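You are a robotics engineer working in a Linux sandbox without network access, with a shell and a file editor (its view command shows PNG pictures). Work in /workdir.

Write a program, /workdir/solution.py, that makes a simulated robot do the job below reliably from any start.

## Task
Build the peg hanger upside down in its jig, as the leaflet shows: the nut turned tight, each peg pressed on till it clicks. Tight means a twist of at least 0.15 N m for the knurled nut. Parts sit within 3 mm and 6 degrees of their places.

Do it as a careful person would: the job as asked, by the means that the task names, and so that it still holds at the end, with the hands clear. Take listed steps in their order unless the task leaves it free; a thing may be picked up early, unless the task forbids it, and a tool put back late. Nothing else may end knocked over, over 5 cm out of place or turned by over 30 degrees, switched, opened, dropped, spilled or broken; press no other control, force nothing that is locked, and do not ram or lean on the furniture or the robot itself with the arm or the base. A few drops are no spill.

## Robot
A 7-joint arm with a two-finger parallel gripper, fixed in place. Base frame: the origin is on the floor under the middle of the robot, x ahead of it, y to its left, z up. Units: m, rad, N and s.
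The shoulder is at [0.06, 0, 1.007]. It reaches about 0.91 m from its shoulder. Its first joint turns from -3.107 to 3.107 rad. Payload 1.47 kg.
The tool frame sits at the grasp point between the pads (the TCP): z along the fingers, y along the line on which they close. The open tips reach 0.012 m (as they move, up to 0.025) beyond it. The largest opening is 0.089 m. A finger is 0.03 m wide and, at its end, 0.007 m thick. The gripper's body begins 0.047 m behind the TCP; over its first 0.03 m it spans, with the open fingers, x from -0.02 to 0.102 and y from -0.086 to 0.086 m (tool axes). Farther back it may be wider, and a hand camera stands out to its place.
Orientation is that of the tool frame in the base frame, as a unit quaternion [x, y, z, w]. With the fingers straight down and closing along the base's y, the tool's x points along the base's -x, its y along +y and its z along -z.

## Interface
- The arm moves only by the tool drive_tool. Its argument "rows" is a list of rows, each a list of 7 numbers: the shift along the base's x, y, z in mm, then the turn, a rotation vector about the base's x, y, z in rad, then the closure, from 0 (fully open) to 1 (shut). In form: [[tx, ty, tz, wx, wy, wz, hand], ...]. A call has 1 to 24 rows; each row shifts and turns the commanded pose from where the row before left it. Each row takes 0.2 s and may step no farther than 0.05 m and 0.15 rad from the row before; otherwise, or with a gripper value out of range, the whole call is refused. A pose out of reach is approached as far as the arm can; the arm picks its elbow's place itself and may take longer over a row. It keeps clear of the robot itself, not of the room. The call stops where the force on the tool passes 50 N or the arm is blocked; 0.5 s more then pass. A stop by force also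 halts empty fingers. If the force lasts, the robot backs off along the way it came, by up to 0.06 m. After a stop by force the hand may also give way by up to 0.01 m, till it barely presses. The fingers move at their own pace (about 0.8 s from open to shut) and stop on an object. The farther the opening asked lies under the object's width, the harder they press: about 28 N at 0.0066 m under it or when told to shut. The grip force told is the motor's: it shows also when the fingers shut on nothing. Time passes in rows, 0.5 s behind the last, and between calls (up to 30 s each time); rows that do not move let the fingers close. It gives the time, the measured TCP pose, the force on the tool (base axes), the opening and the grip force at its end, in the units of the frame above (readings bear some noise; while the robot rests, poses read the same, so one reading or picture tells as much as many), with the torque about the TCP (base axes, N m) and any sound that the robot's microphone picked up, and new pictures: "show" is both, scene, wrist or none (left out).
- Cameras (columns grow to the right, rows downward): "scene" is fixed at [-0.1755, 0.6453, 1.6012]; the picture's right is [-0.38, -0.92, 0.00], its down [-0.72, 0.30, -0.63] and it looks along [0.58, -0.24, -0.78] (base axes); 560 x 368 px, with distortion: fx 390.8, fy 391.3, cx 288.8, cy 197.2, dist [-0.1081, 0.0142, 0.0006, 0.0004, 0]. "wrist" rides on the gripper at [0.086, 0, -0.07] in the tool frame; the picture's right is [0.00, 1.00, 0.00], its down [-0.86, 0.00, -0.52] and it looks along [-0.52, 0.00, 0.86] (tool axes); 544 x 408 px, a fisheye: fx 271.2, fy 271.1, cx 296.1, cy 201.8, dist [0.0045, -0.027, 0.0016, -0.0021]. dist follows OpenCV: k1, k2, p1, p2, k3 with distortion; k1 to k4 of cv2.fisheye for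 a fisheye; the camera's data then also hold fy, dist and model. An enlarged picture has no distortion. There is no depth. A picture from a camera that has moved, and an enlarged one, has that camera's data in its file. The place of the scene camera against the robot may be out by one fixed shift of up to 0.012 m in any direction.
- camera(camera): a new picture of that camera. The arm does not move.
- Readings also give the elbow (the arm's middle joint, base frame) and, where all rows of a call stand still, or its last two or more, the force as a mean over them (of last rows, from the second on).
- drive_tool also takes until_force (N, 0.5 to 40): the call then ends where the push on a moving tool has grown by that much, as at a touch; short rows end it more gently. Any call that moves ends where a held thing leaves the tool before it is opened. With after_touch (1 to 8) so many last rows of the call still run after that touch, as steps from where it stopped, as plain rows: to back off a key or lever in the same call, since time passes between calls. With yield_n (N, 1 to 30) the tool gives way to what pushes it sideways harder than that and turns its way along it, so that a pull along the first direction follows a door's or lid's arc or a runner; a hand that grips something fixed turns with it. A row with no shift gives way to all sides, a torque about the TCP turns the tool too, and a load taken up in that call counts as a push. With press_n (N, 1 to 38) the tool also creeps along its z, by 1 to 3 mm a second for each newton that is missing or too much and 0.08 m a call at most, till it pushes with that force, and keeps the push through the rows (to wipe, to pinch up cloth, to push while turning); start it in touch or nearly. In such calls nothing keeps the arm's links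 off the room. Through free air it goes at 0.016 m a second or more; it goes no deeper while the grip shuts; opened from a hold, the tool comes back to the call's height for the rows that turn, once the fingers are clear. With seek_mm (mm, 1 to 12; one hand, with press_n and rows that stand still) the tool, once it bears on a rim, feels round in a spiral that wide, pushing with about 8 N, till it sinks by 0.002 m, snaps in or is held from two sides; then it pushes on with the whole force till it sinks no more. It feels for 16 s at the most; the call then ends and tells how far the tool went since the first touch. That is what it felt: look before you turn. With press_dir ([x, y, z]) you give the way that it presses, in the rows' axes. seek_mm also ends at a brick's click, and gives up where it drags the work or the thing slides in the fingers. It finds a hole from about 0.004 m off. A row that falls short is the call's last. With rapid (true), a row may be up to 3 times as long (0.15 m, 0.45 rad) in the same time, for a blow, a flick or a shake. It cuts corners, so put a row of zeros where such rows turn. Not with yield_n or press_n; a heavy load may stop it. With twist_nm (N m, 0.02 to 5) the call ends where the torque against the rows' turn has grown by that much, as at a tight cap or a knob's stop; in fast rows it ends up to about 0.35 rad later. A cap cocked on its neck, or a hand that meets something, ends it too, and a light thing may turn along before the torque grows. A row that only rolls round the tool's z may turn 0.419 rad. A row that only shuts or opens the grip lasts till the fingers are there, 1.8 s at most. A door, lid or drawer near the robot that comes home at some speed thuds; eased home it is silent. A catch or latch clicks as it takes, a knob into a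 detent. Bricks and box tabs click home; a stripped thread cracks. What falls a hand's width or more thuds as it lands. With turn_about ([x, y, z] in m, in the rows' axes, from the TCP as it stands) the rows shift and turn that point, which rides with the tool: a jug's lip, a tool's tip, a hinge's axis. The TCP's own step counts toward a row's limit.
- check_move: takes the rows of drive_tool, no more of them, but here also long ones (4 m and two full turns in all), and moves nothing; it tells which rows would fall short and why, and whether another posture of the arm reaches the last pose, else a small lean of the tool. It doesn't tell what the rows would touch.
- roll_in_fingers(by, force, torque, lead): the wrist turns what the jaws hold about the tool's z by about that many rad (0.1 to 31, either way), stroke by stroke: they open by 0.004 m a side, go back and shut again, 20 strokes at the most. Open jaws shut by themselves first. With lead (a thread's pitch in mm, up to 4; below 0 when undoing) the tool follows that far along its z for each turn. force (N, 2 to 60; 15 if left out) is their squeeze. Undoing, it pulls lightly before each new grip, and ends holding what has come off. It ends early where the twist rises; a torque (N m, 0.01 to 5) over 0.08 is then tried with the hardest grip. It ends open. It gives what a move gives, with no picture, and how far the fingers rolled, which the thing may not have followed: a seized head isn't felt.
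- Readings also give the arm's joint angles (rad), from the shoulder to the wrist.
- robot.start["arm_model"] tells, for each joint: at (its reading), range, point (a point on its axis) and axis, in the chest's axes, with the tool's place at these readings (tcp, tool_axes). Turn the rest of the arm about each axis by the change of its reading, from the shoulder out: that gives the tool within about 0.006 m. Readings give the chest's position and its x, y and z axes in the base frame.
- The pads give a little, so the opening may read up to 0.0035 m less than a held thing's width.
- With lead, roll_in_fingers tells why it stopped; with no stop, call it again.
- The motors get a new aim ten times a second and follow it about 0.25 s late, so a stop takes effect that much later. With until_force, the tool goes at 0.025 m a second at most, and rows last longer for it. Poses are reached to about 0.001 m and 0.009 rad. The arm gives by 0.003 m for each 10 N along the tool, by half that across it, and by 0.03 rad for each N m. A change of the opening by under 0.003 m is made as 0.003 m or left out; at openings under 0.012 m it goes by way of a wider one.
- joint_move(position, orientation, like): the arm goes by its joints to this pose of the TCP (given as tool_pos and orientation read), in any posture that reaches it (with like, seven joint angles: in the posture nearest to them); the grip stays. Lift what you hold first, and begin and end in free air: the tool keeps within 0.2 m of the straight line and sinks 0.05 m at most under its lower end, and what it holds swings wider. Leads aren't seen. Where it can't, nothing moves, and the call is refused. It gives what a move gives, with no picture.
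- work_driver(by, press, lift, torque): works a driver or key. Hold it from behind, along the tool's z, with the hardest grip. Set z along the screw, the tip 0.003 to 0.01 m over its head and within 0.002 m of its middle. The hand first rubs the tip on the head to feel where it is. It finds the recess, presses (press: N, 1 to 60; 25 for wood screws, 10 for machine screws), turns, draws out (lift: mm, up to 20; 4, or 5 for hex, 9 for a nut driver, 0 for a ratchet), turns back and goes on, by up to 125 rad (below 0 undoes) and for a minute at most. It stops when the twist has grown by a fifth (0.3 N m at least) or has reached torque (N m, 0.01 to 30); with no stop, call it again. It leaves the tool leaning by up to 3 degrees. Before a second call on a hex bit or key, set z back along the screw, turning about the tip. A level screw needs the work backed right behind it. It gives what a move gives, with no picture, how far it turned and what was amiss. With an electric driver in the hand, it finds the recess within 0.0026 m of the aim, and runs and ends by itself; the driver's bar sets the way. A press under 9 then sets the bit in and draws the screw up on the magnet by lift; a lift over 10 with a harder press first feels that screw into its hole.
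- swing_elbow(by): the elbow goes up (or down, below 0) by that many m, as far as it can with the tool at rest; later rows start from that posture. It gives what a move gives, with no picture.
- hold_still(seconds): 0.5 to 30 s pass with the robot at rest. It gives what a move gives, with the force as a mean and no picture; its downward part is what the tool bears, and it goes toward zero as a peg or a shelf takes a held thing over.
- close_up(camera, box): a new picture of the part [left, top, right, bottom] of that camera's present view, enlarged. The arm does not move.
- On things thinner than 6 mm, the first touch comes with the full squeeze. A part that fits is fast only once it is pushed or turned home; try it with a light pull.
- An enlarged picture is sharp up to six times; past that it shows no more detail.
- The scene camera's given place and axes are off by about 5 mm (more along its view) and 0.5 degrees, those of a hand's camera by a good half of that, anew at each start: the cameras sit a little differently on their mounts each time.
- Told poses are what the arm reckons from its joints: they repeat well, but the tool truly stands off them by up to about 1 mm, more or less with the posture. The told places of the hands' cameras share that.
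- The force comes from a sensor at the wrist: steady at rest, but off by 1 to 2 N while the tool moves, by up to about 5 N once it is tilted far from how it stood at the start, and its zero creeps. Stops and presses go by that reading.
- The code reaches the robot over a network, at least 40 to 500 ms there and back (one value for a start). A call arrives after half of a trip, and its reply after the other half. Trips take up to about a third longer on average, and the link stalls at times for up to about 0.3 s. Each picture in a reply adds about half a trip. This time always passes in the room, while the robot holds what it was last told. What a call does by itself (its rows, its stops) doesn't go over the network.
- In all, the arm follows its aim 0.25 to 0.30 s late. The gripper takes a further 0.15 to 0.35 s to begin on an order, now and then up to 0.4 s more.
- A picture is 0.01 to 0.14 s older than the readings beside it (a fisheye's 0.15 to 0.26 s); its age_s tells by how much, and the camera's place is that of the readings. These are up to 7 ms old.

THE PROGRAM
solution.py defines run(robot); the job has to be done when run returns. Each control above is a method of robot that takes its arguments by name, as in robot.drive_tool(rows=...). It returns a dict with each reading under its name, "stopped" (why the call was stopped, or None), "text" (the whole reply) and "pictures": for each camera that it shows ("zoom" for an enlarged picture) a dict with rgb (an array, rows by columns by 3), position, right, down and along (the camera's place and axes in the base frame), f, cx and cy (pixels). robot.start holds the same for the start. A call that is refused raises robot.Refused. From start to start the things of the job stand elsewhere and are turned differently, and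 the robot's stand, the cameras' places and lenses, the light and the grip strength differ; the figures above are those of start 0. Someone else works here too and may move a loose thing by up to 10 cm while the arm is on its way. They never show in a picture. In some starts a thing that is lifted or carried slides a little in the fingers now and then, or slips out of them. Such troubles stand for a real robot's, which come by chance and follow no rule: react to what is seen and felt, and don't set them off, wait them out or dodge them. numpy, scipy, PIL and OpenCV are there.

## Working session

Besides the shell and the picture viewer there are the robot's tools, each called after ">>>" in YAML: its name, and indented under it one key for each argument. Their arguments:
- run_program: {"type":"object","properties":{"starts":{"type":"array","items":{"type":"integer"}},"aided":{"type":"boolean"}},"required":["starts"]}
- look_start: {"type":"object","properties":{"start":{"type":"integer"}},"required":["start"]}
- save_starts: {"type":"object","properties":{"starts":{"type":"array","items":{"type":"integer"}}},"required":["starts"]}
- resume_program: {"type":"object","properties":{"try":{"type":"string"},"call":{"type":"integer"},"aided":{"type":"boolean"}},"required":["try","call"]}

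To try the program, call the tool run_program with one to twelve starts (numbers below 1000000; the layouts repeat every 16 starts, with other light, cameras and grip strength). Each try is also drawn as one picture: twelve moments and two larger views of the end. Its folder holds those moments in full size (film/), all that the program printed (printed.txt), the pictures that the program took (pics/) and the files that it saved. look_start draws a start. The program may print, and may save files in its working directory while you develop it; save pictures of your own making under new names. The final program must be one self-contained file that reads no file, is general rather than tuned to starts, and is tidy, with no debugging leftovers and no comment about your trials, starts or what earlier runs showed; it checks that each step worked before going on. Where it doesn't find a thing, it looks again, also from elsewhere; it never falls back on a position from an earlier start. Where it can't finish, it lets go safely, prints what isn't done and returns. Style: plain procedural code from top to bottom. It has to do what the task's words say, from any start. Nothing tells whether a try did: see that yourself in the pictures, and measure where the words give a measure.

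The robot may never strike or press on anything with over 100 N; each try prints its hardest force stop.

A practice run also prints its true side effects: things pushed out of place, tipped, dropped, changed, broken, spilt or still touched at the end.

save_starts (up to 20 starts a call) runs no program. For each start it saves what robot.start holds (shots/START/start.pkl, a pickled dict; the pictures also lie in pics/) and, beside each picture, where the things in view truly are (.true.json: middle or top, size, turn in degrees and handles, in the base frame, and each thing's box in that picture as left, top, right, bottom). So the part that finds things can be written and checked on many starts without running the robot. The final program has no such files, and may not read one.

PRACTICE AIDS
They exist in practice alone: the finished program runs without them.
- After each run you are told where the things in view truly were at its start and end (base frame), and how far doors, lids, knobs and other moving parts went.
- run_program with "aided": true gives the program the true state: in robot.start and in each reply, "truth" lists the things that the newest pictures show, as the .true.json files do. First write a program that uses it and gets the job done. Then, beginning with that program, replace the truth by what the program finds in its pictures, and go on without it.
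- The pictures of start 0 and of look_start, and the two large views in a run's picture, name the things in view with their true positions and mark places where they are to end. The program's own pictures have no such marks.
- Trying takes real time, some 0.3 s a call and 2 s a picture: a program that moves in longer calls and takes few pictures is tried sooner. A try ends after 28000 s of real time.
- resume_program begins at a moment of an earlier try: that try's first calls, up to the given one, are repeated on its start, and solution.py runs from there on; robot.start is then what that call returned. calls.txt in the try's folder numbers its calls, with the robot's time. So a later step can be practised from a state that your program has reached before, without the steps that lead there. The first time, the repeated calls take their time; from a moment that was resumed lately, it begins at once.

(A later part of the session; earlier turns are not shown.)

```bash
cd /workdir && cat dev/p4_job.py
```

```text
# ---------------------------------------------------------------- finding the jig and the parts

def flange_in(view, guess):
    """Where the hook's flange lies, by the place and size of its white spot."""
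    mask = (colour_mask(view, 'grey') > 0.5).astype(np.uint8)
    _, labels, stats, centres = cv2.connectedComponentsWithStats(mask)
    for T in sorted(candidates(view, 'hook', patch(guess[:3, 3], 130)), key=lambda T: norm((T - guess)[:3, 3])):
        u, v = pixels(view, T[:3, 3]).astype(int)
        spot = labels[np.clip(v, 0, len(labels) - 1), np.clip(u, 0, len(labels[0]) - 1)]
        ray = np.r_[(centres[spot] - view.centre) / view.f, 1]
        depth = 20.5 * view.f * np.sqrt(np.pi * abs(view.camera[2, :3] @ ray) / stats[spot, cv2.CC_STAT_AREA])
        place = apply(view.camera, depth * ray)
        if spot and abs(place[2] - guess[2, 3]) < 90:
            return level(place, yaw_of(guess))
    raise Setback('the hook is not to be seen')


def solve_mount(sightings):
    """The hook's pose and the wrist camera's true seat that best explain all sightings of the hook."""
    def unpack(x):
        return S.hook @ level(x[:3], x[3] / 100), pose(LENS + x[4:7], x[7:] / 100) @ pose(-LENS)

    def misfit(x):
        hook, mount = unpack(x)
        parts = [w * (apply(inv(view.tool @ mount @ view.told) @ hook, points) * planes).sum(1)
                 for view, points, planes, w in sightings]
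        return np.concatenate(parts + [x[4:7] / 30, x[7:] / 5])

    S.hook, S.mount = unpack(least_squares(misfit, np.zeros(10), loss='soft_l1', f_scale=0.3).x)


def find_jig():
    """Find the hook in its jig, and calibrate the wrist camera on it from several sides."""
    S.mount = np.eye(4)
    start = S.robot.camera(camera='scene') if S.tries else S.robot.start
    guess = raised(board_in_scene(start['pictures']['scene']), FLANGE_HEIGHT)
    out = bearing(guess[:3, 3])
    S.skyline = guess[2, 3] + 120
    travel(hand_pose(guess[:3, 3] + (0, 0, 230) - 50 * along(out), out + wrap(0.8 * S.tries, 3)), FULL_OPENING)
    S.hook = flange_in(photograph(guess[:3, 3], 150), guess)
    dbg('first hook', S.hook[:3, 3])  #DBG
    note(S.robot.swing_elbow(by=0.3))
    model, sightings = S.kit['hook'], []
    for twist, pitch, back, height in ((-0.6, 0, 60, 130), (-2.2, 0, 0, 100), (-0.8, 0.35, 0, 95),
                                       (0.6, -0.35, 30, 100), (2.0, 0, 40, 95)):
        heading = out + twist
        place = S.hook[:3, 3] + (0, 0, height) - back * along(heading)
        move(hand_pose(place, heading, pitch * along(heading + np.pi / 2)))
        view = photograph(apply(S.hook, (0, 0, 15)), 48)
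        T = S.hook
        if not sightings:
            spots = candidates(view, 'hook', patch(T[:3, 3], 30))
            T = level(spots[0][:3, 3], yaw_of(T)) if spots else T
        T, _ = snap(view, model, T, (), (8, 8, 0 if sightings else 8, 0, 0, 0), T)
        T, share = fit(view, 'hook', T, (5, 5, 10, 0.01, 0.01, 0.05), search=(2, 2, 3, 0, 0, 0))
        if share > 0.5:
            points, way = outline(view, model, T, ())
            planes, _, clear = match_edges(view, T, points, way, 0.6)
            sightings.append((view, points, planes, np.sqrt(clear * 30 / len(points))))
            solve_mount(sightings)
        elif not sightings:
            break
        dbg('hook', share, S.hook[:3, 3], np.degrees(yaw_of(S.hook)), 'mount', apply(S.mount, LENS) - LENS, Rotation.from_matrix(S.mount[:3, :3]).as_rotvec() * 100)  #DBG
    if len(sightings) < 4:
        raise Setback('the hook could not be measured')
    S.built = [('hook', S.hook)]
    S.skyline = S.hook[2, 3] + STEM_TOP + 8
    S.board = raised(S.hook, -FLANGE_HEIGHT)
    if S.board[:3, 1] @ along(out) < 0:
        S.board = S.board @ level((0, 0, 0), np.pi)         # y points to the leaflet


def survey(place, twist=0.0):
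    """Look down on the board round a place and bring the list of loose parts there up to date."""
    centre = np.r_[place[:2], S.board[2, 3]]
    out = bearing(centre)
    heading = out + wrap(yaw_of(S.board) + twist - out, np.pi)
    move(overhead(S.aim))
    travel(pulled_in(hand_pose(centre + (0, 0, 240) - 25 * along(heading), heading)), FULL_OPENING)
    view = photograph(centre, 185)
    for kind, known in S.loose.items():
        found = detect(view, kind, centre, 170)
        seen = [middle_of(kind, T) for T in found]
        S.loose[kind] = found + [T for T in known if not is_near(middle_of(kind, T), [centre], 130)
                                 and not is_near(middle_of(kind, T), seen, 15)]
        if found: dbg('survey', kind, len(found), [(*np.round(middle_of(kind, T)[:2]).tolist(), round(np.degrees(yaw_of(T)))) for T in found])  #DBG
    S.doubt = None


def is_near(place, others, distance):
    """How many of some places lie within a distance of this one."""
    return sum(norm((place - other)[:2]) < distance for other in others)


def survey_board():
    for end in sorted(apply(S.board, [(-260, 0, 0), (260, 0, 0)]), key=lambda end: norm(end - S.tool[:3, 3])):
        survey(end)
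    S.dowels = [T[:3, 3] for T in S.loose['peg']]


def find_loose(kind):
    """The loose part of a kind that is the easiest to take. If none is known, search for one."""
    def misses(T):
        return is_near(middle_of(kind, T), S.misses, 15)

    def effort(T):
        return 1000 * misses(T) + 100 * max(0, 2 - plan_grip(kind, T)[1]) + norm(middle_of(kind, T) - SHOULDER)

    if S.doubt is not None:
        survey(S.doubt)
    spots = [(260, 0), (-260, 0), (0, 0), (-420, -40), (-330, 150), (330, 150), (420, -40)]
    for twist, patience in ((0.0, 2), (1.2, 6)):
        for u, v in spots:
            if not any(misses(T) < patience for T in S.loose[kind]):
                survey(apply(S.board, (u, v, 0)), twist)
    if not S.loose[kind]:
        raise GiveUp(f'no loose {kind} is to be found')
    return min(S.loose[kind], key=effort)


# ---------------------------------------------------------------- picking up and putting down

GRIPS = {   # where the fingertips go in the part's frame, its width there, and the opening to come with
    'hub': ((0, 0, 17.5), 26.0, 44.0),
    'arm': ((38, -8.5, 2.5), 9.0, 24.0),
    'disc': ((0, 0, 5.0), 35.0, 54.0),
    'nut': ((0, 0, 2.5), 32.5, 50.0),
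    'peg': ((0, 0, 36.0), 12.0, 30.0)}


def obstacles(but=None):
    """Points on the things that the hand must keep off."""
    ring = np.vstack([circle(r, FLANGE_HEIGHT + HUB_FLOOR, 72) for r in RING_RADII])
    leaflet = [(u, LEAFLET_FOOT + 0.5 * z, z)
               for u in np.linspace(-0.5, 0.5, 24) * LEAFLET_WIDTH for z in range(0, 240, 20)]
    things = S.built + [(kind, T) for kind in S.loose for T in S.loose[kind] if T is not but]
    return np.vstack([apply(S.board, ring), apply(S.board, leaflet)]
                     + [apply(T, S.kit[kind].points[::12]) for kind, T in things])


def clearance(hand, opening, points):
    """How near the hand comes to any of the points on its way down to a pose."""
    x, y, z = apply(inv(hand), points).T
    y, edge = np.abs(y), opening / 2
    boxes = ((-15, 15, edge - 8, edge + 7, TIP), (-15, 15, 0, edge + 14, TIP - 11),
             (-20, 20, 0, edge + 28, TIP - 34), (-20, 102, 0, 86, -47))
    return np.min([np.maximum.reduce([x0 - x, x - x1, y0 - y, y - y1, z - z1]) for x0, x1, y0, y1, z1 in boxes])


def twist_cost(hand):
    """How far the last joint has to turn for a hand pose, and how near its ends that takes it."""
    roll = wrap(hand_angles(hand)[0] - bearing(hand[:3, 3]))
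    return abs(roll - S.roll) + 0.7 * abs(roll)


def plan_grip(kind, T):
    """The hand pose to take a part with, and its room: clear of the neighbours, in reach, and upright."""
    tips, _, opening = GRIPS[kind]
    if kind == 'arm':
        chord = arm_line(tips[0] - 15) - arm_line(tips[0] + 15)
        headings = [yaw_of(T) + np.arctan2(chord[1], chord[0])]
    else:
        headings = yaw_of(T) + np.arange(0, 6.2, np.pi if kind == 'peg' else np.pi / 8)
    tips, points = apply(T, tips), obstacles(T)
    options = []
    for heading in headings:
        axis = along(bearing(tips) - np.pi / 2)
        if kind != 'arm':
            axis = along(heading + np.pi / 2) * np.sign(axis @ along(heading + np.pi / 2))
        for lean in np.arange(0, 0.75, 0.03):
            hand = hand_pose(tips + (0, 0, 15 * np.sin(lean)), heading, lean * axis) @ pose((0, 0, -TIP))
            if within_reach(hand):
                break
        room = clearance(hand, opening, points)
        options.append((twist_cost(hand) + 20 * lean + max(0, 8 - room), hand, room))
    return min(options, key=lambda option: option[0])[1:]


def grasp(kind, T):
    """Come down on a part from just above it and close the fingers on it."""
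    tips, width, opening = GRIPS[kind]
    hand, room = plan_grip(kind, T)
    dbg('   grip', kind, 'room', room, 'lean', norm(hand_angles(hand)[1]))  #DBG
    depth = S.kit[kind].points[:, 2].max() - tips[2] + 6
    above = max(depth + 12, 0.8 * (S.aim - hand)[2, 3])
    S.closure = 1 - opening / FULL_OPENING
    move(hand @ pose((0, 0, -above)), hand @ pose((0, 0, -depth)))
    if feel((hand - S.aim)[:3, 3], 5, 4.5):
        short = norm((S.tool - hand)[:3, 3])
        move(raised(S.aim, 1.5))
        if short > 4:
            raise Setback(f'the fingers met something on the way to the {kind}')
    set_opening(0)
    dbg('   gripped', S.opening, S.reply['grasp_force'], S.force)  #DBG
    if not width - 5 < S.opening < width + 3:
        set_opening(opening)
        raise Setback(f'the fingers did not close on the {kind}')
    held = inv(S.tool) @ T
    pinch, roll = apply(held, tips), np.arctan2(held[1, 2], -held[2, 2])
    S.kind, S.held = kind, pose(pinch * (1, 0, 1), (-roll, 0, 0)) @ pose(-pinch) @ held    # the pads square it


def pick(kind):
    """Have a part of a kind in the fingers: look at a loose one from close by, and take it."""
    if S.held is not None:
        return
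    old = find_loose(kind)
    middle, opening = middle_of(kind, old), GRIPS[kind][2]
    look = pulled_in(plan_grip(kind, old)[0] @ pose((-35, 0, -48)))
    S.loose[kind] = [T for T in S.loose[kind] if T is not old]
    if clearance(look, opening, obstacles()) < 5:
        look = raised(look, 35)
    S.doubt = middle
    S.misses.append(middle)
    travel(look, opening)
    view = photograph(middle, {'nut': 32, 'peg': 40, 'arm': 62}.get(kind, 54))
    near = [(S.kit[k], T) for k in S.loose for T in S.loose[k] if norm((T - old)[:3, 3]) < 80]
    T, share = standing_fit(view, kind, old, near)
    dbg('   close look', share, shows_colour(view, kind, T), change(old, T))  #DBG
    if share < 0.62 or shows_colour(view, kind, T) < 0.4:
        raise Setback(f'the {kind} is not where it was')
    grasp(kind, T)
    S.doubt = None
    S.misses.pop()


def measure_hold(view):
    """Measure how the part lies in the fingers: it may have sagged, or slid in some other way."""
    guess, pads = view.tool @ S.held, view.tool @ pose((0, 0, TIP - 8))
    T, share = surest(fit(view, S.kind, guess, (0.5, 0.5, 3, 0.01, 0.03, 0.02), (), search, pads)
                      for search in (None, (0, 0, 10, 0, 0, 0)))
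    slid, slid_share = fit(view, S.kind, guess, (5, 0.5, 5, 0.01, 0.1, 0.05), (), (8, 0, 10, 0, 0.2, 0), pads)
    dbg('   hold', share, change(pads, T @ inv(guess) @ pads), 'slid', slid_share, change(pads, slid @ inv(guess) @ pads), 'opening', S.opening)  #DBG
    if slid_share > share + 0.05:
        T, share = slid, slid_share
    if share < 0.6:
        raise Setback(f'the {S.kind} cannot be made out in the fingers')
    S.held = inv(view.tool) @ squared_up(view, S.kind, T)


def change(a, b):  #DBG
    return offset(inv(a) @ b) * (1, 1, 1, 57.3, 57.3, 57.3)  #DBG


def hand_for(seat):
    """The hand pose that puts the held part at a seat, or at one that is alike and turns the wrist less."""
    yaws = np.arange(0, 6.2, S.kit[S.kind].period)
    return min((seat @ level((0, 0, 0), yaw) @ inv(S.held) for yaw in yaws), key=twist_cost)


def gap_to(seat):
    return (S.tool @ S.held - seat)[2, 3]


def built(*kinds):
    return [(S.kit[kind], T) for kind, T in S.built if kind in kinds]


def in_hand():
    return [(S.kit[S.kind], S.tool @ S.held)]


def set_down(seat, lead_in, force):
    """Lower the held part onto its seat, which it begins to meet `lead_in` mm above."""
    line_up(raised(hand_for(seat), lead_in + 2.5))
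    feel((0, 0, -gap_to(seat) - 4), force, 1.5)
    dbg('   set_down gap', gap_to(seat), 'lateral', (S.tool @ S.held - seat)[:2, 3], 'force', S.force, S.reply['stopped'])  #DBG
    if gap_to(seat) > 2.5:
        seek(8)
        feel((0, 0, -max(gap_to(seat), 0) - 4), force, 1.5)
        dbg('   after seek gap', gap_to(seat), 'lateral', (S.tool @ S.held - seat)[:2, 3], 'force', S.force, S.reply['stopped'])  #DBG
    if gap_to(seat) > 2.5:
        move(raised(S.aim, lead_in + 8 - gap_to(seat)), step=5)
        raise Setback(f'the {S.kind} did not go down')


def look_at(kind, seat):
    """Where a part that was just let go lies, at or near its seat."""
    for _ in range(2):
        view = photograph(apply(seat, S.kit[kind].middle * (0.7, 1, 1)), 55)
        T, share = surest(fit(view, kind, seat, (2, 2, 4, 0.05, 0.08, 0.1), built('hub', 'arm'), search)
                          for search in (None, (2, 2, 0, 0, 0, 0.12), (2, 2, 10, 0, 0.12, 0), (1, 1, 10, 0, 0, 0.2)))
        dbg('   placed', kind, share, change(seat, T))  #DBG
        if share > 0.6:
            return T
        move(raised(S.aim @ pose((-25, 0, 0)), 20))
    S.doubt = seat[:3, 3]
    raise Setback(f'the {kind} is not to be seen at its place')


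def leave(seat, lead_in):
    """Let go of the part and see that it sits at its seat. If it does not, take it up again."""
    kind = S.kind
    let_go(32)
    T = look_at(kind, seat)
    ends = apply(T, S.kit[kind].on) - apply(seat, S.kit[kind].on)
    if np.abs(ends[:, 2]).max() > 3 or norm((T - seat)[:2, 3]) > 3:
        grasp(kind, T)
        move(raised(S.aim, lead_in + 8), step=5)
        raise Setback(f'the {kind} did not sit right')
    S.built.append((kind, T))
    return T


def put_aside():
    """Stand the held part on a free spot of the board."""
    taken = np.vstack([obstacles(), *S.dowels])[:, :2]
    spots = apply(S.board, [(u, v, 0) for u in (-300, -260, -220, 220, 260, 300) for v in range(-80, 81, 40)])
    spot = max(spots, key=lambda s: min(norm(taken - s[:2], axis=1).min(), 75) - 0.02 * norm(s - SHOULDER))
    yaw = yaw_of(hand_pose(spot, bearing(spot)) @ S.held)
    travel(raised(level(spot, yaw) @ pose(-S.kit[S.kind].middle * (1, 1, 0)) @ inv(S.held), 20))
    feel((0, 0, -35), 4, 2)
    S.doubt = spot
    let_go(48)


# ---------------------------------------------------------------- the steps of the leaflet

def fit_hub():
    pick('hub')
    travel(raised(hand_for(S.hook), STEM_TOP + 14))
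    measure_hold(photograph(apply(S.tool @ S.held, (0, 0, 10)), 50))
    set_down(S.hook, STEM_TOP, 7)
    T = leave(S.hook, STEM_TOP)
    S.hub = level((*T[:2, 3], S.hook[2, 3]), yaw_of(T))


def arm_seat(slot):
    """Slots are counted round the hub from the one that points most nearly at the robot."""
    first = round(wrap(bearing(S.hook[:3, 3]) + np.pi - yaw_of(S.hook)) / (np.pi / 4))
    return S.hub @ level((0, 0, HUB_FLOOR), (first + slot) * np.pi / 4) @ level((PIN_RADIUS, 0, 0), ARM_SWEEP)


def fit_arm(slot):
    pick('arm')
    travel(raised(hand_for(arm_seat(slot)), 25 + 3 * S.tries))
    view = photograph(apply(arm_seat(slot), (-10, 0, 15)), 50)
    measure_hold(view)
    hub, share = fit(view, 'hub', S.hub, (1, 1, 0.5, 0.002, 0.002, 0.05), built('arm') + in_hand(),
                     (2, 2, 0, 0, 0, 0.12))
    dbg('   hub', share, change(S.hub, hub))  #DBG
    if share < 0.6:
        raise Setback('the slot cannot be made out')
    S.hub = level((*hub[:2, 3], S.hook[2, 3]), yaw_of(hub))
    set_down(arm_seat(slot), 12, 5)
    T = leave(arm_seat(slot), 12)
    S.arms[slot] = level((*T[:2, 3], S.hook[2, 3] + HUB_FLOOR), yaw_of(T))


def fit_disc():
    pick('disc')
    seat = raised(S.hub, HUB_FLOOR + ARM_HEIGHT)
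    travel(raised(hand_for(seat), 42))
    measure_hold(photograph(apply(S.tool @ S.held, (0, 0, 5)), 50))
    set_down(seat, 17, 7)
    S.disc = leave(seat, 17)


def start_nut():
    """Set the nut on the stem's tip. Gives the seat that it is to be turned down to."""
    pick('nut')
    travel(raised(hand_for(S.hub), STEM_TOP + 14 + 3 * S.tries))
    view = photograph(apply(S.hub, (0, 0, STEM_TOP - 5)), 50)
    measure_hold(view)
    disc, share = fit(view, 'disc', S.disc, (1, 1, 0.3, 0.002, 0.002, 0.001), in_hand(), (2, 2, 0, 0, 0, 0))
    dbg('   disc', share, change(S.disc, disc), change(S.hook, disc))  #DBG
    tip = level((*(disc if share > 0.6 else S.hook)[:2, 3], S.hook[2, 3] + STEM_TOP))
    line_up(raised(hand_for(tip), 2.5))
    touched = feel((0, 0, -10), 5, 1)
    dbg('   nut touch', change(tip, S.tool @ S.held), S.force, touched)  #DBG
    if not touched:
        raise Setback('the nut did not meet the stem')
    return raised(tip, NUT_SEAT - STEM_TOP)


def turn_nut(way):
    """Turn the nut on (1) or off (-1) until the turning stops. Gives the reason."""
    for _ in range(4):
        stopped = note(S.robot.roll_in_fingers(by=31 * way, force=20, torque=NUT_TORQUE if way > 0 else 0.5,
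                                               lead=THREAD_PITCH * way))
        S.aim, S.closure = S.tool, 1 - GRIPS['nut'][2] / FULL_OPENING
        dbg('   rolled', S.reply['text'].split('chest axes')[1][50:], S.tool[:3, 3], S.roll)  #DBG
        if stopped:
            break
    return str(stopped)


def fit_nut():
    seat = start_nut()
    for _ in range(3):
        S.held = None
        tight = 'torque asked' in turn_nut(1)
        move(raised(S.aim, 35), step=15)
        T = look_at('nut', seat)
        if tight and (T - seat)[2, 3] < 3:
            S.built.append(('nut', T))
            return
        grasp('nut', T)
        if tight:                                           # it binds before it is down
            held, S.held = S.held, None
            turn_nut(-1)
            S.held, S.closure = held, 1.0
            feel((0, 0, 18), 10, 2)
            raise Setback('the nut went on askew')
    S.held = None
    set_opening(GRIPS['nut'][2])
    raise GiveUp('the nut does not get tight')


def peg_seat(slot):
    return level(apply(S.arms[slot], (ARM_LENGTH, 0, ARM_HEIGHT)), yaw_of(S.arms[slot]) - ARM_SWEEP)


def press_on(seat):
    """Press the held peg onto its stud, harder each time. Gives whether it is fast."""
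    S.clicked = False
    for force in (14, 33, 40):
        feel((0, 0, -max(gap_to(seat), 0) - 0.3 * force - 4), force, 1.2)
        dbg('   press', force, change(seat, S.tool @ S.held), S.force, S.clicked, S.reply['stopped'])  #DBG
        if not S.clicked and force == 14 and gap_to(seat) > 6.2:      # it stands on the stud's tip
            seek(33)
            dbg('   after seek', change(seat, S.tool @ S.held), S.force, S.clicked)  #DBG
        if S.clicked or (force > 14 and gap_to(seat) > 6.2):
            return S.clicked
    if not drive([[0, 0, -1, 0, 0, 0]] * 15):                         # the arm's give makes this about 45 N
        drive([[0, 0, (S.tool - S.aim)[2, 3] + 15, 0, 0, 0]])
    S.aim = S.tool
    dbg('   press plain', change(seat, S.tool @ S.held), S.force, S.clicked, S.reply['stopped'])  #DBG
    return S.clicked or (gap_to(seat) < 2.5 and feel((0, 0, 4), 4, 0.4))


def fit_peg(slot):
    pick('peg')
    travel(raised(hand_for(peg_seat(slot)), 23) @ pose((-24 - 5 * S.tries, 0, 0)))
    view = photograph(apply(S.tool @ S.held, (0, 0, 18)), 55)
    measure_hold(view)
    arm, share = fit(view, 'arm', S.arms[slot], (1, 1, 0.7, 0.002, 0.002, 0.05), built('peg', 'disc') + in_hand(),
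                     (3, 3, 0, 0, 0, 0.14), S.hub)
    dbg('   stud', share, change(S.arms[slot] @ pose((ARM_LENGTH, 0, 0)), arm @ pose((ARM_LENGTH, 0, 0))))  #DBG
    if share < 0.7:
        raise Setback('the stud cannot be made out')
    S.arms[slot] = level(arm[:3, 3], yaw_of(arm))
    seat = peg_seat(slot)
    line_up(raised(hand_for(seat), 12))
    if not press_on(seat):
        feel((0, 0, 16), 25, 3)
        raise Setback('the peg did not click')
    S.built.append(('peg', S.tool @ S.held))
    S.skyline = seat[2, 3] + 72
    let_go(48)
    T, share = fit(photograph(apply(seat, (0, 0, 30)), 45), 'peg', seat, (1, 1, 3, 0.03, 0.03, 0.1), search=(2, 2, 6, 0, 0, 0))  #DBG
    dbg('   peg', share, change(seat, T))  #DBG


def attempt(name, step, *args):
    """Do a step. After a setback try again, now and then with a fresh grip."""
    for tries in range(7):
        S.tries = tries
        dbg('==', name, S.tries)  #DBG
        try:
            if tries in (3, 5) and S.held is not None:
                put_aside()
            return step(*args)
        except (Setback, S.robot.Refused) as setback:
            print(f'{name}: {setback}')
            dbg('!!', name, setback)  #DBG
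            dbg_trouble()  #DBG
    raise GiveUp(f'{name} went wrong again and again')


def stand_clear():
    """Put down what is still held and lift the hand off the work."""
    try:
        if S.held is not None:
            put_aside()
        move(raised(S.aim, 60))
    except (Setback, S.robot.Refused) as setback:
        print(f'standing clear: {setback}')


def run(robot):
    S.robot, S.kit = robot, make_kit()
    S.loose = {kind: [] for kind in GRIPS}                  # poses of the parts that lie about
    S.built, S.arms, S.misses = [], {}, []
    S.held = None                                           # the held part's pose in the tool's frame
    S.doubt = None                                          # a place where things may not be as listed
    S.closure, S.clicked = 0.0, False
    note(robot.start)
    S.aim = S.tool
    S.lens = inv(S.tool) @ camera_pose(robot.start['pictures']['wrist'])
    steps = [('finding the jig', find_jig), ('finding the parts', survey_board), ('hub', fit_hub)]
    steps += [(f'arm {slot + 1}', fit_arm, slot) for slot in range(8)]
    steps += [('clamp disc', fit_disc), ('nut', fit_nut)]
    steps += [(f'peg {slot + 1}', fit_peg, slot) for slot in range(8)]
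    if SHORT: steps = steps[:11] + steps[13:]  #DBG
    try:
        while steps:
            attempt(*steps[0])
            del steps[0]
        print('The hanger is built.')
    except GiveUp as reason:
        print(f'Stopped, as {reason}. Not done: {", ".join(step[0] for step in steps)}.')
    stand_clear()
```

```bash
cd /workdir && cat dev/press.py dev/lg.sh dev/rv.py && python3 dev/press.py runs/010_start17 runs/010_start19 runs/010_start20 runs/010_start23 2>&1 | head -150
```

```text
import sys,re,glob
import numpy as np
for run in sys.argv[1:]:
    L=open(f'/workdir/runs/{run}/log.txt').read().split('\n')
    hook=[l for l in L if '] hook ' in l][-1]
    h=np.array(re.search(r'\] hook \S+ \[([^\]]*)\]',hook).group(1).split(),float)
    out=np.arctan2(h[1],h[0]-60); print('##',run,'dist',round(np.hypot(h[0]-60,h[1])))
    line=''
    for l in L:
        m=re.search(r'== peg (\d) (\d)',l)
        if m:
            if line: print(line)
            line=f'{m.group(1)}.{m.group(2)}'
        m=re.search(r'(press \w+|after seek) \[([^\]]*)\] \[([^\]]*)\] (\w+)(.*)',l)
        if m and line:
            c=np.array(m.group(2).split(),float); F=np.array(m.group(3).split(),float)
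            r=F[0]*np.cos(out)+F[1]*np.sin(out)
            line+=f" | {m.group(1)[6:]:4s} x{c[0]:.1f} y{c[1]:.1f} z{c[2]:.1f}"+(f" F{F[2]:.0f}/{r:.0f}" if F[2]>5 else '')+('*' if m.group(4)=='True' else '')
    print(line)
#!/bin/bash
grep -v 'cand \|^time_s\|^tool_pos\|^orientation\|^ft_force\|^mean force\|^torque\|^grip_width\|^grasp_force\|^joint\|^elbow\|^chest\|^stopped in row' /workdir/runs/$1/log.txt | sed 's/stopped in row \([0-9]*\): the force on the tool changed.*/TOUCH/; s/  */ /g' | cut -c1-${2:-200}
"""helpers to reload a run's views offline"""
import sys,glob,pickle,json,time
import numpy as np, cv2
from PIL import Image
def load(run):
    g={}
    exec(open('/workdir/solution.py').read(),g)
    g['S'].kit=g['make_kit'](); g['DBG'].quiet=True
    return g
def zooms(run): return sorted(glob.glob(f'/workdir/runs/{run}/pics/*_zoom.png'),key=lambda f:int(f.split('/')[-1].split('_')[0]))
def fits(run):
    out=[]
    try:
        with open(f'/workdir/runs/{run}/dbg/fits.pkl','rb') as f:
            while True: out.append(pickle.load(f))
    except (EOFError,FileNotFoundError): pass
    return out
def get_view(g,run,n,state=True):
    m=pickle.load(open(f'/workdir/runs/{run}/dbg/v{n:03d}.pkl','rb'))
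    rgb=np.array(Image.open(zooms(run)[n-1]).convert('RGB'))
    C=m['camera']
    v=g['view_of'](dict(rgb=rgb,f=m['f'],cx=m['centre'][0],cy=m['centre'][1],right=C[:3,0],down=C[:3,1],along=C[:3,2],position=C[:3,3]/1000))
    v.tool,v.told=m['tool'],m['told']; v.raw=rgb
    v.fingers=(g['shape'](g['finger_solids'](m['opening']),50),v.tool)
    if state:
        vars(g['S']).update(m['state'])
    return v
def draw(rgb,items,scale=1):
    im=cv2.resize(rgb,None,fx=scale,fy=scale,interpolation=cv2.INTER_CUBIC)
    for uv,ok in items:
        for (u,v),o in zip(uv,ok):
            x,y=int(round((u+.5)*scale-.5)),int(round((v+.5)*scale-.5))
            if 0<=x<im.shape[1] and 0<=y<im.shape[0]: im[y:y+1+(scale>1),x:x+1+(scale>1)]=(0,255,0) if o else (255,0,0)
    return im
def sheet(ims,cols,out,size=None):
    h=max(i.shape[0] for i in ims); w=max(i.shape[1] for i in ims)
    W=np.zeros((h*((len(ims)+cols-1)//cols),w*cols,3),np.uint8)
    for k,i in enumerate(ims): W[k//cols*h:k//cols*h+i.shape[0],k%cols*w:k%cols*w+i.shape[1]]=i
    if size: W=cv2.resize(W,None,fx=size/w,fy=size/w,interpolation=cv2.INTER_AREA)
    Image.fromarray(W).save(out)
if __name__=='__main__':
    # rv.py run cols mode n1 n2 ...   (mode: f = with fits, p = plain; cN = call number)
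    run,cols,mode=sys.argv[1],int(sys.argv[2]),sys.argv[3]
    F=fits(run); Z=zooms(run); ims=[]
    for a in sys.argv[4:]:
        n=int(a) if int(a)>0 else len(Z)+1+int(a)
        rgb=np.array(Image.open(Z[n-1]).convert('RGB'))
        im=draw(rgb,[(f['uv'],f['ok']) for f in F if f['n']==n] if mode[0]=='f' else [],2 if '2' in mode else 1)
        im=np.ascontiguousarray(im)
        cv2.putText(im,f"{n} {Z[n-1].split('/')[-1]} "+' '.join(f"{f['kind']}{f['share']:.2f}" for f in F if f['n']==n)[:60],(3,12),0,.42,(255,255,0))
        ims.append(im)
    sheet(ims,cols,'/workdir/pics/a.png',400 if 's' in mode else None)
Traceback (most recent call last):
  File "/workdir/dev/press.py", line 4, in <module>
    L=open(f'/workdir/runs/{run}/log.txt').read().split('\n')
      ~~~~^^^^^^^^^^^^^^^^^^^^^^^^^^^^^^^^
FileNotFoundError: [Errno 2] No such file or directory: '/workdir/runs/runs/010_start17/log.txt'
```

```bash
cd /workdir && grep -n -A14 "== nut 0" runs/010_start17/log.txt | cut -c1-330; grep -n -B12 -A3 "did not go down" runs/010_start17/log.txt runs/010_start24/log.txt | cut -c1-260
```

```text
159:[ 309.0|v39] == nut 0
160-[ 311.9|v40]    close look 0.81 1.0 [-0.53  2.02 -0.22 -0.   -0.   -7.36]
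161-[ 311.9|v40]    grip nut room 9.29 lean 0.0
162-[ 316.8|v40]    gripped 30.2 28.1 [0.1 0.  0.4]
163-[ 319.8|v41]    hold 0.79 [-0.4  -0.1  -3.46 -0.06  0.22 -0.09] slid 0.79 [-0.58 -0.1  -3.28 -0.09  0.06 -0.11] opening 30.2
164-[ 319.8|v41]    disc 0.84 [-0.61  0.03  0.35  0.01  0.01  0.  ] [-1.23 -0.65 18.82 -0.03  0.16  4.89]
165-[ 321.1|v41]    line_up miss [-0.34 -0.5  -0.  ]
166-[ 322.0|v41]    line_up miss [-0.34 -0.49 -0.  ]
167-[ 322.8|v41]    line_up miss [-0.04  0.81 -0.  ]
168-[ 325.4|v41]    nut touch [-0.98  0.24 -2.38  0.17 -0.18 22.41] [-0.9  0.6  0.4] True
169-[ 391.1|v41]   REPLY ['ft_force: [0.4, 0.0, 0.0]', 'mean force: [0.18, -0.17, -0.05]', 'torque: [0.0, 0.06, 0.01]', 'grip_width: 0.0454', 'grasp_force: 0.0', 'fingers rolled: 18.675', 'strokes: 7']
170-[ 391.1|v41]    rolled 0]]
171-fingers rolled: 18.675
172-strokes: 7 [485.5 306.5 883.1] -2.78
173-[ 456.2|v41]   REPLY ['ft_force: [0.4, -0.3, 0.1]', 'mean force: [0.55, 0.03, 0.14]', 'torque: [0.05, 0.07, 0.0]', 'grip_width: 0.0454', 'grasp_force: 0.0', 'fingers rolled: 15.708', 'strokes: 6']
runs/010_start17/log.txt-92-[ 152.9|v24]    close look 0.96 0.83 [-0.14 -0.91 -0.06  0.01 -0.    0.18]
runs/010_start17/log.txt-93-[ 152.9|v24]    grip arm room 5.38 lean 0.0
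runs/010_start17/log.txt-94-[ 157.9|v24]    gripped 9.4 28.0 [ 0.2 -0.1 -0.1]
runs/010_start17/log.txt-95-[ 166.6|v25]    hold 0.83 [-0.64 -0.24  2.79 -0.24 -0.39 -0.56] slid 0.87 [-1.35 -0.2   4.83 -0.22  0.4  -0.59] opening 9.4
runs/010_start17/log.txt-96-[ 166.6|v25]    hub 0.91 [-0.3   0.19 -0.05  0.01  0.01  0.82]
runs/010_start17/log.txt-97-[ 168.0|v25]    line_up miss [-1.22 -0.22 -0.  ]
runs/010_start17/log.txt-98-[ 168.8|v25]    line_up miss [ 0.08 -0.52  0.  ]
runs/010_start17/log.txt-99-[ 171.8|v25]    set_down gap 3.09 lateral [0.18 0.1 ] force [ 0.3 -1.1  0.1] stopped in row 12: the force on the tool changed by as much as was asked; the commanded pose now lies on the row's line, as far along as the tool got
runs/010_start17/log.txt-100-[ 182.9|v25]   REPLY ['ft_force: [0.0, -1.7, 0.8]', 'mean force: [0.68, -0.67, 7.54]', 'torque: [-0.08, 0.04, 0.05]', 'grip_width: 0.0094', 'grasp_force: 28.1', 'the tool went since the first touch: [-0.0025, 0.0016, 0.0]', 'stoppe
runs/010_start17/log.txt-101-[ 182.9|v25]    SEEK 0.0, 1.0]]
runs/010_start17/log.txt-102-stopped in row 3: it sank and bears again, or is held from two sides; the commanded pose is now the measured one
runs/010_start17/log.txt-103-[ 184.2|v25]    after seek gap 3.21 lateral [-0.4   0.55] force [ 0.4 -1.5  0.6] stopped in row 4: the force on the tool changed by as much as was asked; the commanded pose now lies on the row's line, as far along as the tool got
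runs/010_start17/log.txt:104:[ 185.9|v25] !! arm 5 the arm did not go down
runs/010_start17/log.txt-105-[ 185.9|v25] == arm 5 1
runs/010_start17/log.txt-106-[ 187.6|v26]    hold 0.95 [-0.31 -0.35  1.35 -0.49 -0.03  0.26] slid 0.95 [-0.59 -0.35  2.1  -0.47  0.3   0.28] opening 9.4
runs/010_start17/log.txt-107-[ 187.6|v26]    hub 0.83 [-0.35 -0.08  0.16  0.    0.    3.54]
--
runs/010_start24/log.txt-40-[  50.7|v8]       cand nut [325.4  308.52 773.1 ] -6.72 0.49 0.48
runs/010_start24/log.txt-41-[  50.7|v8]       cand nut [323.81 272.95 773.09] 14.8 0.47 0.46
runs/010_start24/log.txt-42-[  50.7|v8] == hub 0
runs/010_start24/log.txt-43-[  58.5|v9]    close look 0.83 1.0 [-0.43  0.91  0.24  0.02 -0.   -0.16]
runs/010_start24/log.txt-44-[  58.5|v9]    grip hub room 9.75 lean 0.0
runs/010_start24/log.txt-45-[  64.9|v9]    gripped 25.5 28.0 [-0.2  0.1  0. ]
runs/010_start24/log.txt-46-[  67.9|v10]    hold 0.92 [-0.41  0.47 -0.19 -0.1   0.13  0.12] slid 0.91 [-0.44  0.47 -0.16 -0.1   0.13  0.12] opening 25.5
runs/010_start24/log.txt-47-[  69.8|v10]    line_up miss [-0.49  0.53  0.  ]
runs/010_start24/log.txt-48-[  70.8|v10]    line_up miss [ 0.09 -0.39  0.  ]
runs/010_start24/log.txt-49-[  76.1|v10]    set_down gap 6.04 lateral [0.71 0.49] force [-0.5  0.3  0.2] stopped in row 23: the force on the tool changed by as much as was asked; the commanded pose now lies on the row's line, as far along as the tool got
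runs/010_start24/log.txt-50-[  93.5|v10]    SEEK 2, -0.0003, 1.0]]
runs/010_start24/log.txt-51-[  95.0|v10]    after seek gap 5.94 lateral [-0.29  0.95] force [-0.8 -0.8  0.8] stopped in row 4: the force on the tool changed by as much as was asked; the commanded pose now lies on the row's line, as far along as the tool got
runs/010_start24/log.txt:52:[  98.0|v10] !! hub the hub did not go down
runs/010_start24/log.txt-53-[  98.0|v10] == hub 1
runs/010_start24/log.txt-54-[  99.9|v11]    hold 0.92 [ 0.18 -0.31  4.87  0.28 -0.36 -0.09] slid 0.91 [ 0.19 -0.31  4.88  0.28 -0.38 -0.09] opening 25.5
runs/010_start24/log.txt-55-[ 101.9|v11]    line_up miss [-0.07 -0.55 -0.  ]
--
runs/010_start24/log.txt-90-[ 181.1|v22]    grip arm room 3.25 lean 0.0
runs/010_start24/log.txt-91-[ 186.7|v22]    gripped 9.1 28.0 [0.  0.3 0.3]
runs/010_start24/log.txt-92-[ 190.1|v23]    hold 0.87 [-0.9  -0.2   2.09 -0.03  0.03 -0.62] slid 0.92 [-1.64 -0.13  4.13  0.02  0.83 -0.65] opening 9.1
runs/010_start24/log.txt-93-[ 190.1|v23]    hub 0.89 [ 0.    0.02  1.04 -0.    0.01 -0.15]
runs/010_start24/log.txt-94-[ 191.8|v23]    line_up miss [0.21 0.89 0.  ]
runs/010_start24/log.txt-95-[ 192.8|v23]    line_up miss [0.29 0.83 0.  ]
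runs/010_start24/log.txt-96-[ 193.8|v23]    line_up miss [-0.67 -0.65  0.  ]
runs/010_start24/log.txt-97-[ 196.8|v23]    set_down gap 3.52 lateral [0.09 0.91] force [-1.5  0.   1. ] stopped in row 11: the force on the tool changed by as much as was asked; the commanded pose now lies on the row's line, as far along as the tool got
runs/010_start24/log.txt-98-[ 206.3|v23]   REPLY ['ft_force: [-1.3, -0.5, 0.9]', 'mean force: [-1.31, -1.08, 7.84]', 'torque: [0.01, 0.01, 0.07]', 'grip_width: 0.0091', 'grasp_force: 28.0', 'the tool went since the first touch: [-0.0008, 0.0006, -0.0001]', 'st
runs/010_start24/log.txt-99-[ 206.3|v23]    SEEK 0]]
runs/010_start24/log.txt-100-stopped in row 3: it sank and bears again, or is held from two sides; the commanded pose is now the measured one
runs/010_start24/log.txt-101-[ 207.5|v23]    after seek gap 2.95 lateral [0.39 1.68] force [-1.3 -0.6  1. ] stopped in row 3: the force on the tool changed by as much as was asked; the commanded pose now lies on the row's line, as far along as the tool got
runs/010_start24/log.txt:102:[ 209.3|v23] !! arm 4 the arm did not go down
runs/010_start24/log.txt-103-[ 209.3|v23] == arm 4 1
runs/010_start24/log.txt-104-[ 211.3|v24]    hold 0.89 [-0.25 -0.18  1.7  -0.28  0.36 -0.37] slid 0.91 [-0.5  -0.14  2.42 -0.25  0.74 -0.4 ] opening 9.1
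runs/010_start24/log.txt-105-[ 211.3|v24]    hub 0.89 [-0.06  0.85  0.76  0.01  0.02  2.32]
--
runs/010_start24/log.txt-133-[ 291.2|v32]    close look 0.93 0.86 [ 0.53  1.41  0.03  0.   -0.01 -0.22]
runs/010_start24/log.txt-134-[ 291.2|v32]    grip arm room 3.03 lean 0.0
runs/010_start24/log.txt-135-[ 296.9|v32]    gripped 9.1 28.1 [-0.3  0.4  0.2]
runs/010_start24/log.txt-136-[ 303.8|v33]    hold 0.92 [-0.29  0.34  2.62 -0.03  0.09 -0.83] slid 0.92 [-0.57  0.36  3.43 -0.05  0.46 -0.84] opening 9.1
runs/010_start24/log.txt-137-[ 303.8|v33]    hub 0.93 [-0.32  0.02  0.84 -0.03 -0.01 -0.4 ]
runs/010_start24/log.txt-138-[ 305.7|v33]    line_up miss [-0.37  0.78  0.  ]
runs/010_start24/log.txt-139-[ 306.6|v33]    line_up miss [-0.24 -0.44 -0.  ]
runs/010_start24/log.txt-140-[ 309.7|v33]    set_down gap 2.65 lateral [0.53 0.13] force [-0.2  0.   1. ] stopped in row 12: the force on the tool changed by as much as was asked; the commanded pose now lies on the row's line, as far along as the tool got
runs/010_start24/log.txt-141-[ 318.9|v33]   REPLY ['ft_force: [-1.0, 1.3, 0.5]', 'mean force: [-1.65, -1.14, 7.98]', 'torque: [-0.04, -0.03, -0.03]', 'grip_width: 0.0091', 'grasp_force: 27.9', 'the tool went since the first touch: [0.0001, -0.0026, 0.0]', 'sto
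runs/010_start24/log.txt-142-[ 318.9|v33]    SEEK 0]]
runs/010_start24/log.txt-143-stopped in row 3: it sank and bears again, or is held from two sides; the commanded pose is now the measured one
runs/010_start24/log.txt-144-[ 320.4|v33]    after seek gap 2.6 lateral [ 1.56 -2.29] force [-0.9  0.8  0.4] stopped in row 4: the force on the tool changed by as much as was asked; the commanded pose now lies on the row's line, as far along as the tool got
runs/010_start24/log.txt:145:[ 322.1|v33] !! arm 7 the arm did not go down
runs/010_start24/log.txt-146-[ 322.1|v33] == arm 7 1
runs/010_start24/log.txt-147-[ 324.1|v34]    hold 0.88 [-0.25 -0.03  1.11 -0.51  0.03 -0.11] slid 0.88 [-0.47 -0.03  1.67 -0.49  0.24 -0.09] opening 9.1
runs/010_start24/log.txt-148-[ 324.1|v34]    hub 0.9 [-1.59 -0.39  0.94 -0.02 -0.02 -1.54]
```

```bash
cd /workdir && python3 dev/press.py 010_start17 010_start19 010_start20 010_start23 010_start24 010_start26 010_start27 010_start28 010_start30 2>&1 | cut -c1-230
```

```text
## 010_start17 dist 524
1.0 | 14   x-0.6 y0.5 z8.0 | seek x0.0 y-1.5 z6.9 F10/-0 | 33   x-1.5 y-0.8 z0.6 F40/-11*
2.0 | 14   x-0.6 y1.4 z7.2 | seek x0.2 y0.5 z6.0 F8/-0 | 33   x-1.2 y2.0 z-0.5 F32/-7*
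3.0 | 14   x0.3 y1.5 z4.6 | 33   x1.0 y2.7 z-0.2 F21/-5*
4.0 | 14   x0.5 y0.4 z8.1 | seek x2.1 y-1.0 z6.6 F7/-1 | 33   x3.4 y-0.8 z0.9 F25/-9*
5.0 | 14   x0.8 y-0.4 z0.7 F11/-2*
6.0 | 14   x0.9 y-0.8 z7.8 | seek x1.9 y-2.3 z6.8 F6/-1 | 33   x3.0 y-3.9 z0.6 F27/-7*
7.0 | 14   x0.1 y-0.8 z0.6*
8.0
8.1
## 010_start19 dist 518
1.0 | 14   x-0.6 y0.3 z6.0 | 33   x-2.6 y0.3 z0.6 F27/-10*
2.0 | 14   x-0.2 y0.9 z0.7*
3.0 | 14   x-0.1 y0.8 z2.1*
4.0 | 14   x0.7 y0.5 z0.5 F12/-3*
5.0 | 14   x0.9 y-0.4 z8.0 | seek x0.7 y-0.3 z5.8 F10/-6 | 33   x7.4 y-0.4 z2.1 F27/-5 | 40   x9.7 y-0.5 z-7.1 F38/-7*
6.0
6.1 | 14   x0.7 y-0.3 z0.5 F11/-3*
7.0 | 14   x0.4 y-0.8 z4.3 | 33   x0.6 y-2.7 z0.2 F23/-7*
8.0 | 14   x-0.5 y-0.4 z4.5 | 33   x-0.6 y-1.1 z-0.1 F27/-9*
## 010_start20 dist 568
1.0 | 14   x-0.0 y-0.4 z3.5 | 33   x-0.9 y0.0 z0.2 F26/-10*
2.0 | 14   x-0.0 y0.9 z5.5 | 33   x-0.9 y2.7 z0.6 F23/-7*
3.0 | 14   x0.1 y1.2 z7.4 | seek x-1.3 y3.6 z6.3 F10/-3 | 33   x-1.5 y5.3 z0.0 F26/-8*
4.0 | 14   x0.3 y0.3 z0.8*
5.0 | 14   x-0.5 y-0.4 z6.0 | 33   x1.9 y-0.1 z1.3 F18/-4*
6.0 | 14   x0.4 y-0.7 z7.1 | seek x0.5 y-0.8 z5.2 F7/-1 | 33   x1.8 y-2.2 z-1.6 F23/-6*
7.0 | 14   x0.8 y-2.0 z8.0 | seek x1.6 y-3.1 z6.8 F9/-3 | 33   x2.7 y-5.9 z-0.1 F27/-8*
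8.0 | 14   x0.2 y-0.7 z5.1 | 33   x-0.3 y-1.9 z0.1 F27/-10*
## 010_start23 dist 472
1.0 | 14   x-0.4 y0.3 z6.9 | seek x-1.2 y0.5 z5.4 F9/-5 | 33   x-11.4 y1.0 z0.3 F28/-1 | 40   x-10.6 y0.8 z-15.4 F32/-4*
2.0 | 14   x0.2 y0.3 z6.4 | seek x0.1 y-0.0 z4.2 F8/5 | 33   x-0.3 y1.1 z-2.0 F30/-4*
3.0 | 14   x-0.4 y1.6 z5.3 | 33   x-0.7 y3.0 z0.2 F24/-5*
4.0 | 14   x-0.1 y0.5 z5.2 | 33   x0.8 y2.2 z-0.2 F20/-7*
5.0 | 14   x-0.4 y0.4 z4.9 | 33   x0.9 y0.3 z-0.4 F19/-6*
6.0 | 14   x0.6 y0.5 z4.4 | 33   x1.2 y-0.2 z-0.2 F21/-5*
7.0 | 14   x0.1 y-0.6 z5.3 | 33   x0.7 y-2.5 z-0.1 F23/-5*
8.0 | 14   x-0.2 y-0.1 z6.7 | seek x-0.3 y0.7 z4.8 F8/3 | 33   x0.4 y-1.6 z-1.3 F34/-6*
## 010_start24 dist 401
1.0 | 14   x-0.6 y-0.0 z1.0*
2.0 | 14   x0.0 y0.9 z0.8*
3.0 | 14   x-0.0 y1.0 z5.1 | 33   x-0.0 y2.9 z0.5 F27/-8*
4.0 | 14   x-0.3 y0.5 z5.0 | 33   x1.0 y1.3 z0.7 F25/-7*
5.0 | 14   x0.2 y0.1 z6.5 | seek x1.0 y0.1 z4.8 F11/-5 | 33   x4.5 y1.1 z-0.1 F32/-11*
6.0 | 14   x0.4 y-0.2 z5.5 | 33   x1.5 y-1.0 z1.0 F24/-9*
7.0 | 14   x0.4 y-0.3 z2.2*
8.0 | 14   x-0.0 y-0.9 z3.0*
## 010_start26 dist 522
1.0 | 14   x-0.3 y0.1 z3.0*
2.0 | 14   x-0.1 y1.1 z5.6 | 33   x-1.1 y2.1 z0.6 F23/-6*
3.0 | 14   x0.0 y-0.1 z2.7*
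4.0 | 14   x0.3 y0.7 z7.6 | seek x1.6 y-0.2 z6.0 F8/-1 | 33   x1.6 y-0.1 z0.6*
5.0 | 14   x0.8 y0.1 z7.8 | seek x1.9 y1.2 z5.6 F8/-6 | 33   x8.3 y1.0 z2.4 F23/-2 | 40   x11.8 y1.1 z-11.1 F29/-2 | plain x10.7 y0.8 z-23.5*
6.0 | 14   x0.6 y-0.1 z3.3 | 33   x2.2 y-1.4 z0.2 F18/-6*
7.0 | 14   x0.4 y-0.5 z0.6*
8.0 | 14   x-0.5 y-0.9 z7.1 | seek x0.1 y-1.9 z4.9 F9/1 | 33   x0.8 y-4.4 z-1.8 F32/-7*
## 010_start27 dist 472
1.0 | 14   x-0.7 y-0.2 z7.4 | seek x-0.4 y-2.4 z6.1 F10/0 | 33   x-3.0 y-2.7 z-0.7 F38/-10*
2.0 | 14   x-0.2 y0.5 z8.0 | seek x0.0 y-0.8 z6.5 F9/-5 | 33   x-4.2 y1.2 z-0.3 F35/-12*
3.0 | 14   x0.6 y0.8 z4.8 | 33   x0.1 y2.4 z-0.1 F23/-6*
4.0 | 14   x0.4 y1.1 z0.8*
5.0 | 14   x0.5 y0.1 z4.7 | 33   x1.8 y0.5 z0.6 F22/-5*
6.0 | 14   x0.7 y-0.4 z8.1 | seek x0.3 y-0.4 z6.5 F7/1 | 33   x2.5 y-0.7 z-0.4 F28/-4*
7.0 | 14   x0.8 y-0.9 z8.3 | seek x2.1 y-2.8 z0.5*
8.0 | 14   x0.3 y-0.5 z4.3 | 33   x0.5 y-1.8 z-0.3 F29/-10*
## 010_start28 dist 469
1.0 | 14   x-0.6 y0.2 z8.0 | seek x-0.1 y-2.1 z6.6 F7/-2 | 33   x-2.1 y-1.7 z0.6 F36/-13*
2.0 | 14   x0.5 y1.3 z8.2 | seek x-0.2 y4.2 z6.8 F7/0 | 33   x-0.4 y5.5 z0.3 F35/-9*
3.0 | 14   x0.2 y0.3 z5.2 | 33   x0.3 y1.4 z-0.3 F21/-7*
4.0 | 14   x0.4 y0.1 z5.1 | 33   x1.1 y0.8 z0.3 F23/-10*
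5.0 | 14   x0.7 y0.2 z7.2 | seek x2.6 y0.9 z5.0 F8/-6 | 33   x10.5 y0.7 z1.4 F24/-2 | 40   x13.0 y1.0 z-9.6 F35/-3 | plain x10.9 y2.1 z-24.2*
6.0 | 14   x0.4 y-0.7 z3.3*
7.0 | 14   x0.8 y-0.6 z7.5 | seek x1.8 y-2.7 z7.1 F6/-2 | 33   x3.0 y-6.2 z1.9 F36/-11*
8.0 | 14   x-0.1 y-0.6 z6.0 | 33   x-0.5 y-1.5 z-0.6 F29/-12*
## 010_start30 dist 407
1.0 | 14   x0.1 y0.3 z2.5*
2.0 | 14   x-0.3 y0.9 z7.2 | seek x1.1 y-0.1 z5.1 F8/2 | 33   x0.9 y0.9 z-1.1 F33/-7*
3.0 | 14   x-0.1 y0.5 z4.1 | 33   x-0.1 y1.9 z-0.2 F22/-7*
4.0 | 14   x0.3 y0.3 z4.3 | 33   x1.3 y0.8 z-0.1 F23/-10*
5.0 | 14   x0.9 y0.1 z6.8 | seek x2.1 y0.1 z4.8 F8/-6 | 33   x9.9 y-0.3 z0.8 F26/-3 | 40   x10.5 y-1.1 z-12.2 F32/-5*
6.0 | 14   x0.0 y-0.9 z6.3 | seek x0.4 y0.5 z4.7 F9/-3 | 33   x8.4 y-0.5 z-0.2 F30/-4 | 40   x9.9 y-1.6 z-13.5 F33/-4 | plain x7.8 y0.7 z-24.6 F7/4*
7.0 | 14   x-0.0 y-1.2 z7.8 | seek x1.8 y-2.8 z5.6 F8/-2 | 33   x1.9 y-5.4 z-0.8 F31/-9*
8.0 | 14   x-0.3 y-0.4 z7.0 | seek x0.2 y-2.9 z5.1 F8/3 | 33   x0.3 y-4.2 z-1.1 F35/-9*
```

```bash
cd /workdir && ls runs/010_start17 | head; tail -40 runs/010_start17/calls.txt | cut -c1-260; grep -n "slipped" runs/*/log.txt | cut -c1-200
```

```text
calls.txt
dbg
film
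film.png
log.txt
pics
printed.txt
solution.py
292 764.1 s drive_tool
293 769.5 s drive_tool
294 769.6 s close_up
295 771.9 s drive_tool
296 777.3 s drive_tool
297 777.4 s close_up
298 778.5 s drive_tool
299 783.9 s drive_tool
300 784.0 s close_up
301 785.9 s drive_tool
302 787.9 s drive_tool
303 788.0 s close_up
304 789.0 s drive_tool
305 794.4 s drive_tool
306 794.5 s close_up
307 795.9 s drive_tool
308 797.5 s drive_tool
309 797.5 s close_up
310 799.1 s drive_tool
311 801.7 s drive_tool
312 801.8 s close_up
313 802.9 s drive_tool
314 806.3 s drive_tool
315 806.4 s close_up
316 808.0 s drive_tool
317 810.2 s drive_tool
318 810.3 s close_up
319 811.7 s drive_tool
320 814.5 s drive_tool
321 814.6 s close_up
322 817.9 s drive_tool
323 819.9 s drive_tool
324 820.0 s close_up
325 822.0 s drive_tool
326 825.8 s drive_tool
327 825.9 s close_up
328 827.1 s drive_tool
329 828.9 s drive_tool
330 829.0 s close_up
331 830.6 s drive_tool
runs/009_start6/log.txt:273:[ 539.3|v48] !! peg a part slipped out of the fingers
runs/010_start17/log.txt:279:[ 754.8|v64] !! peg 8 the peg slipped out of the fingers
runs/010_start19/log.txt:226:[ 607.9|v57] !! peg 6 the peg slipped out of the fingers
```

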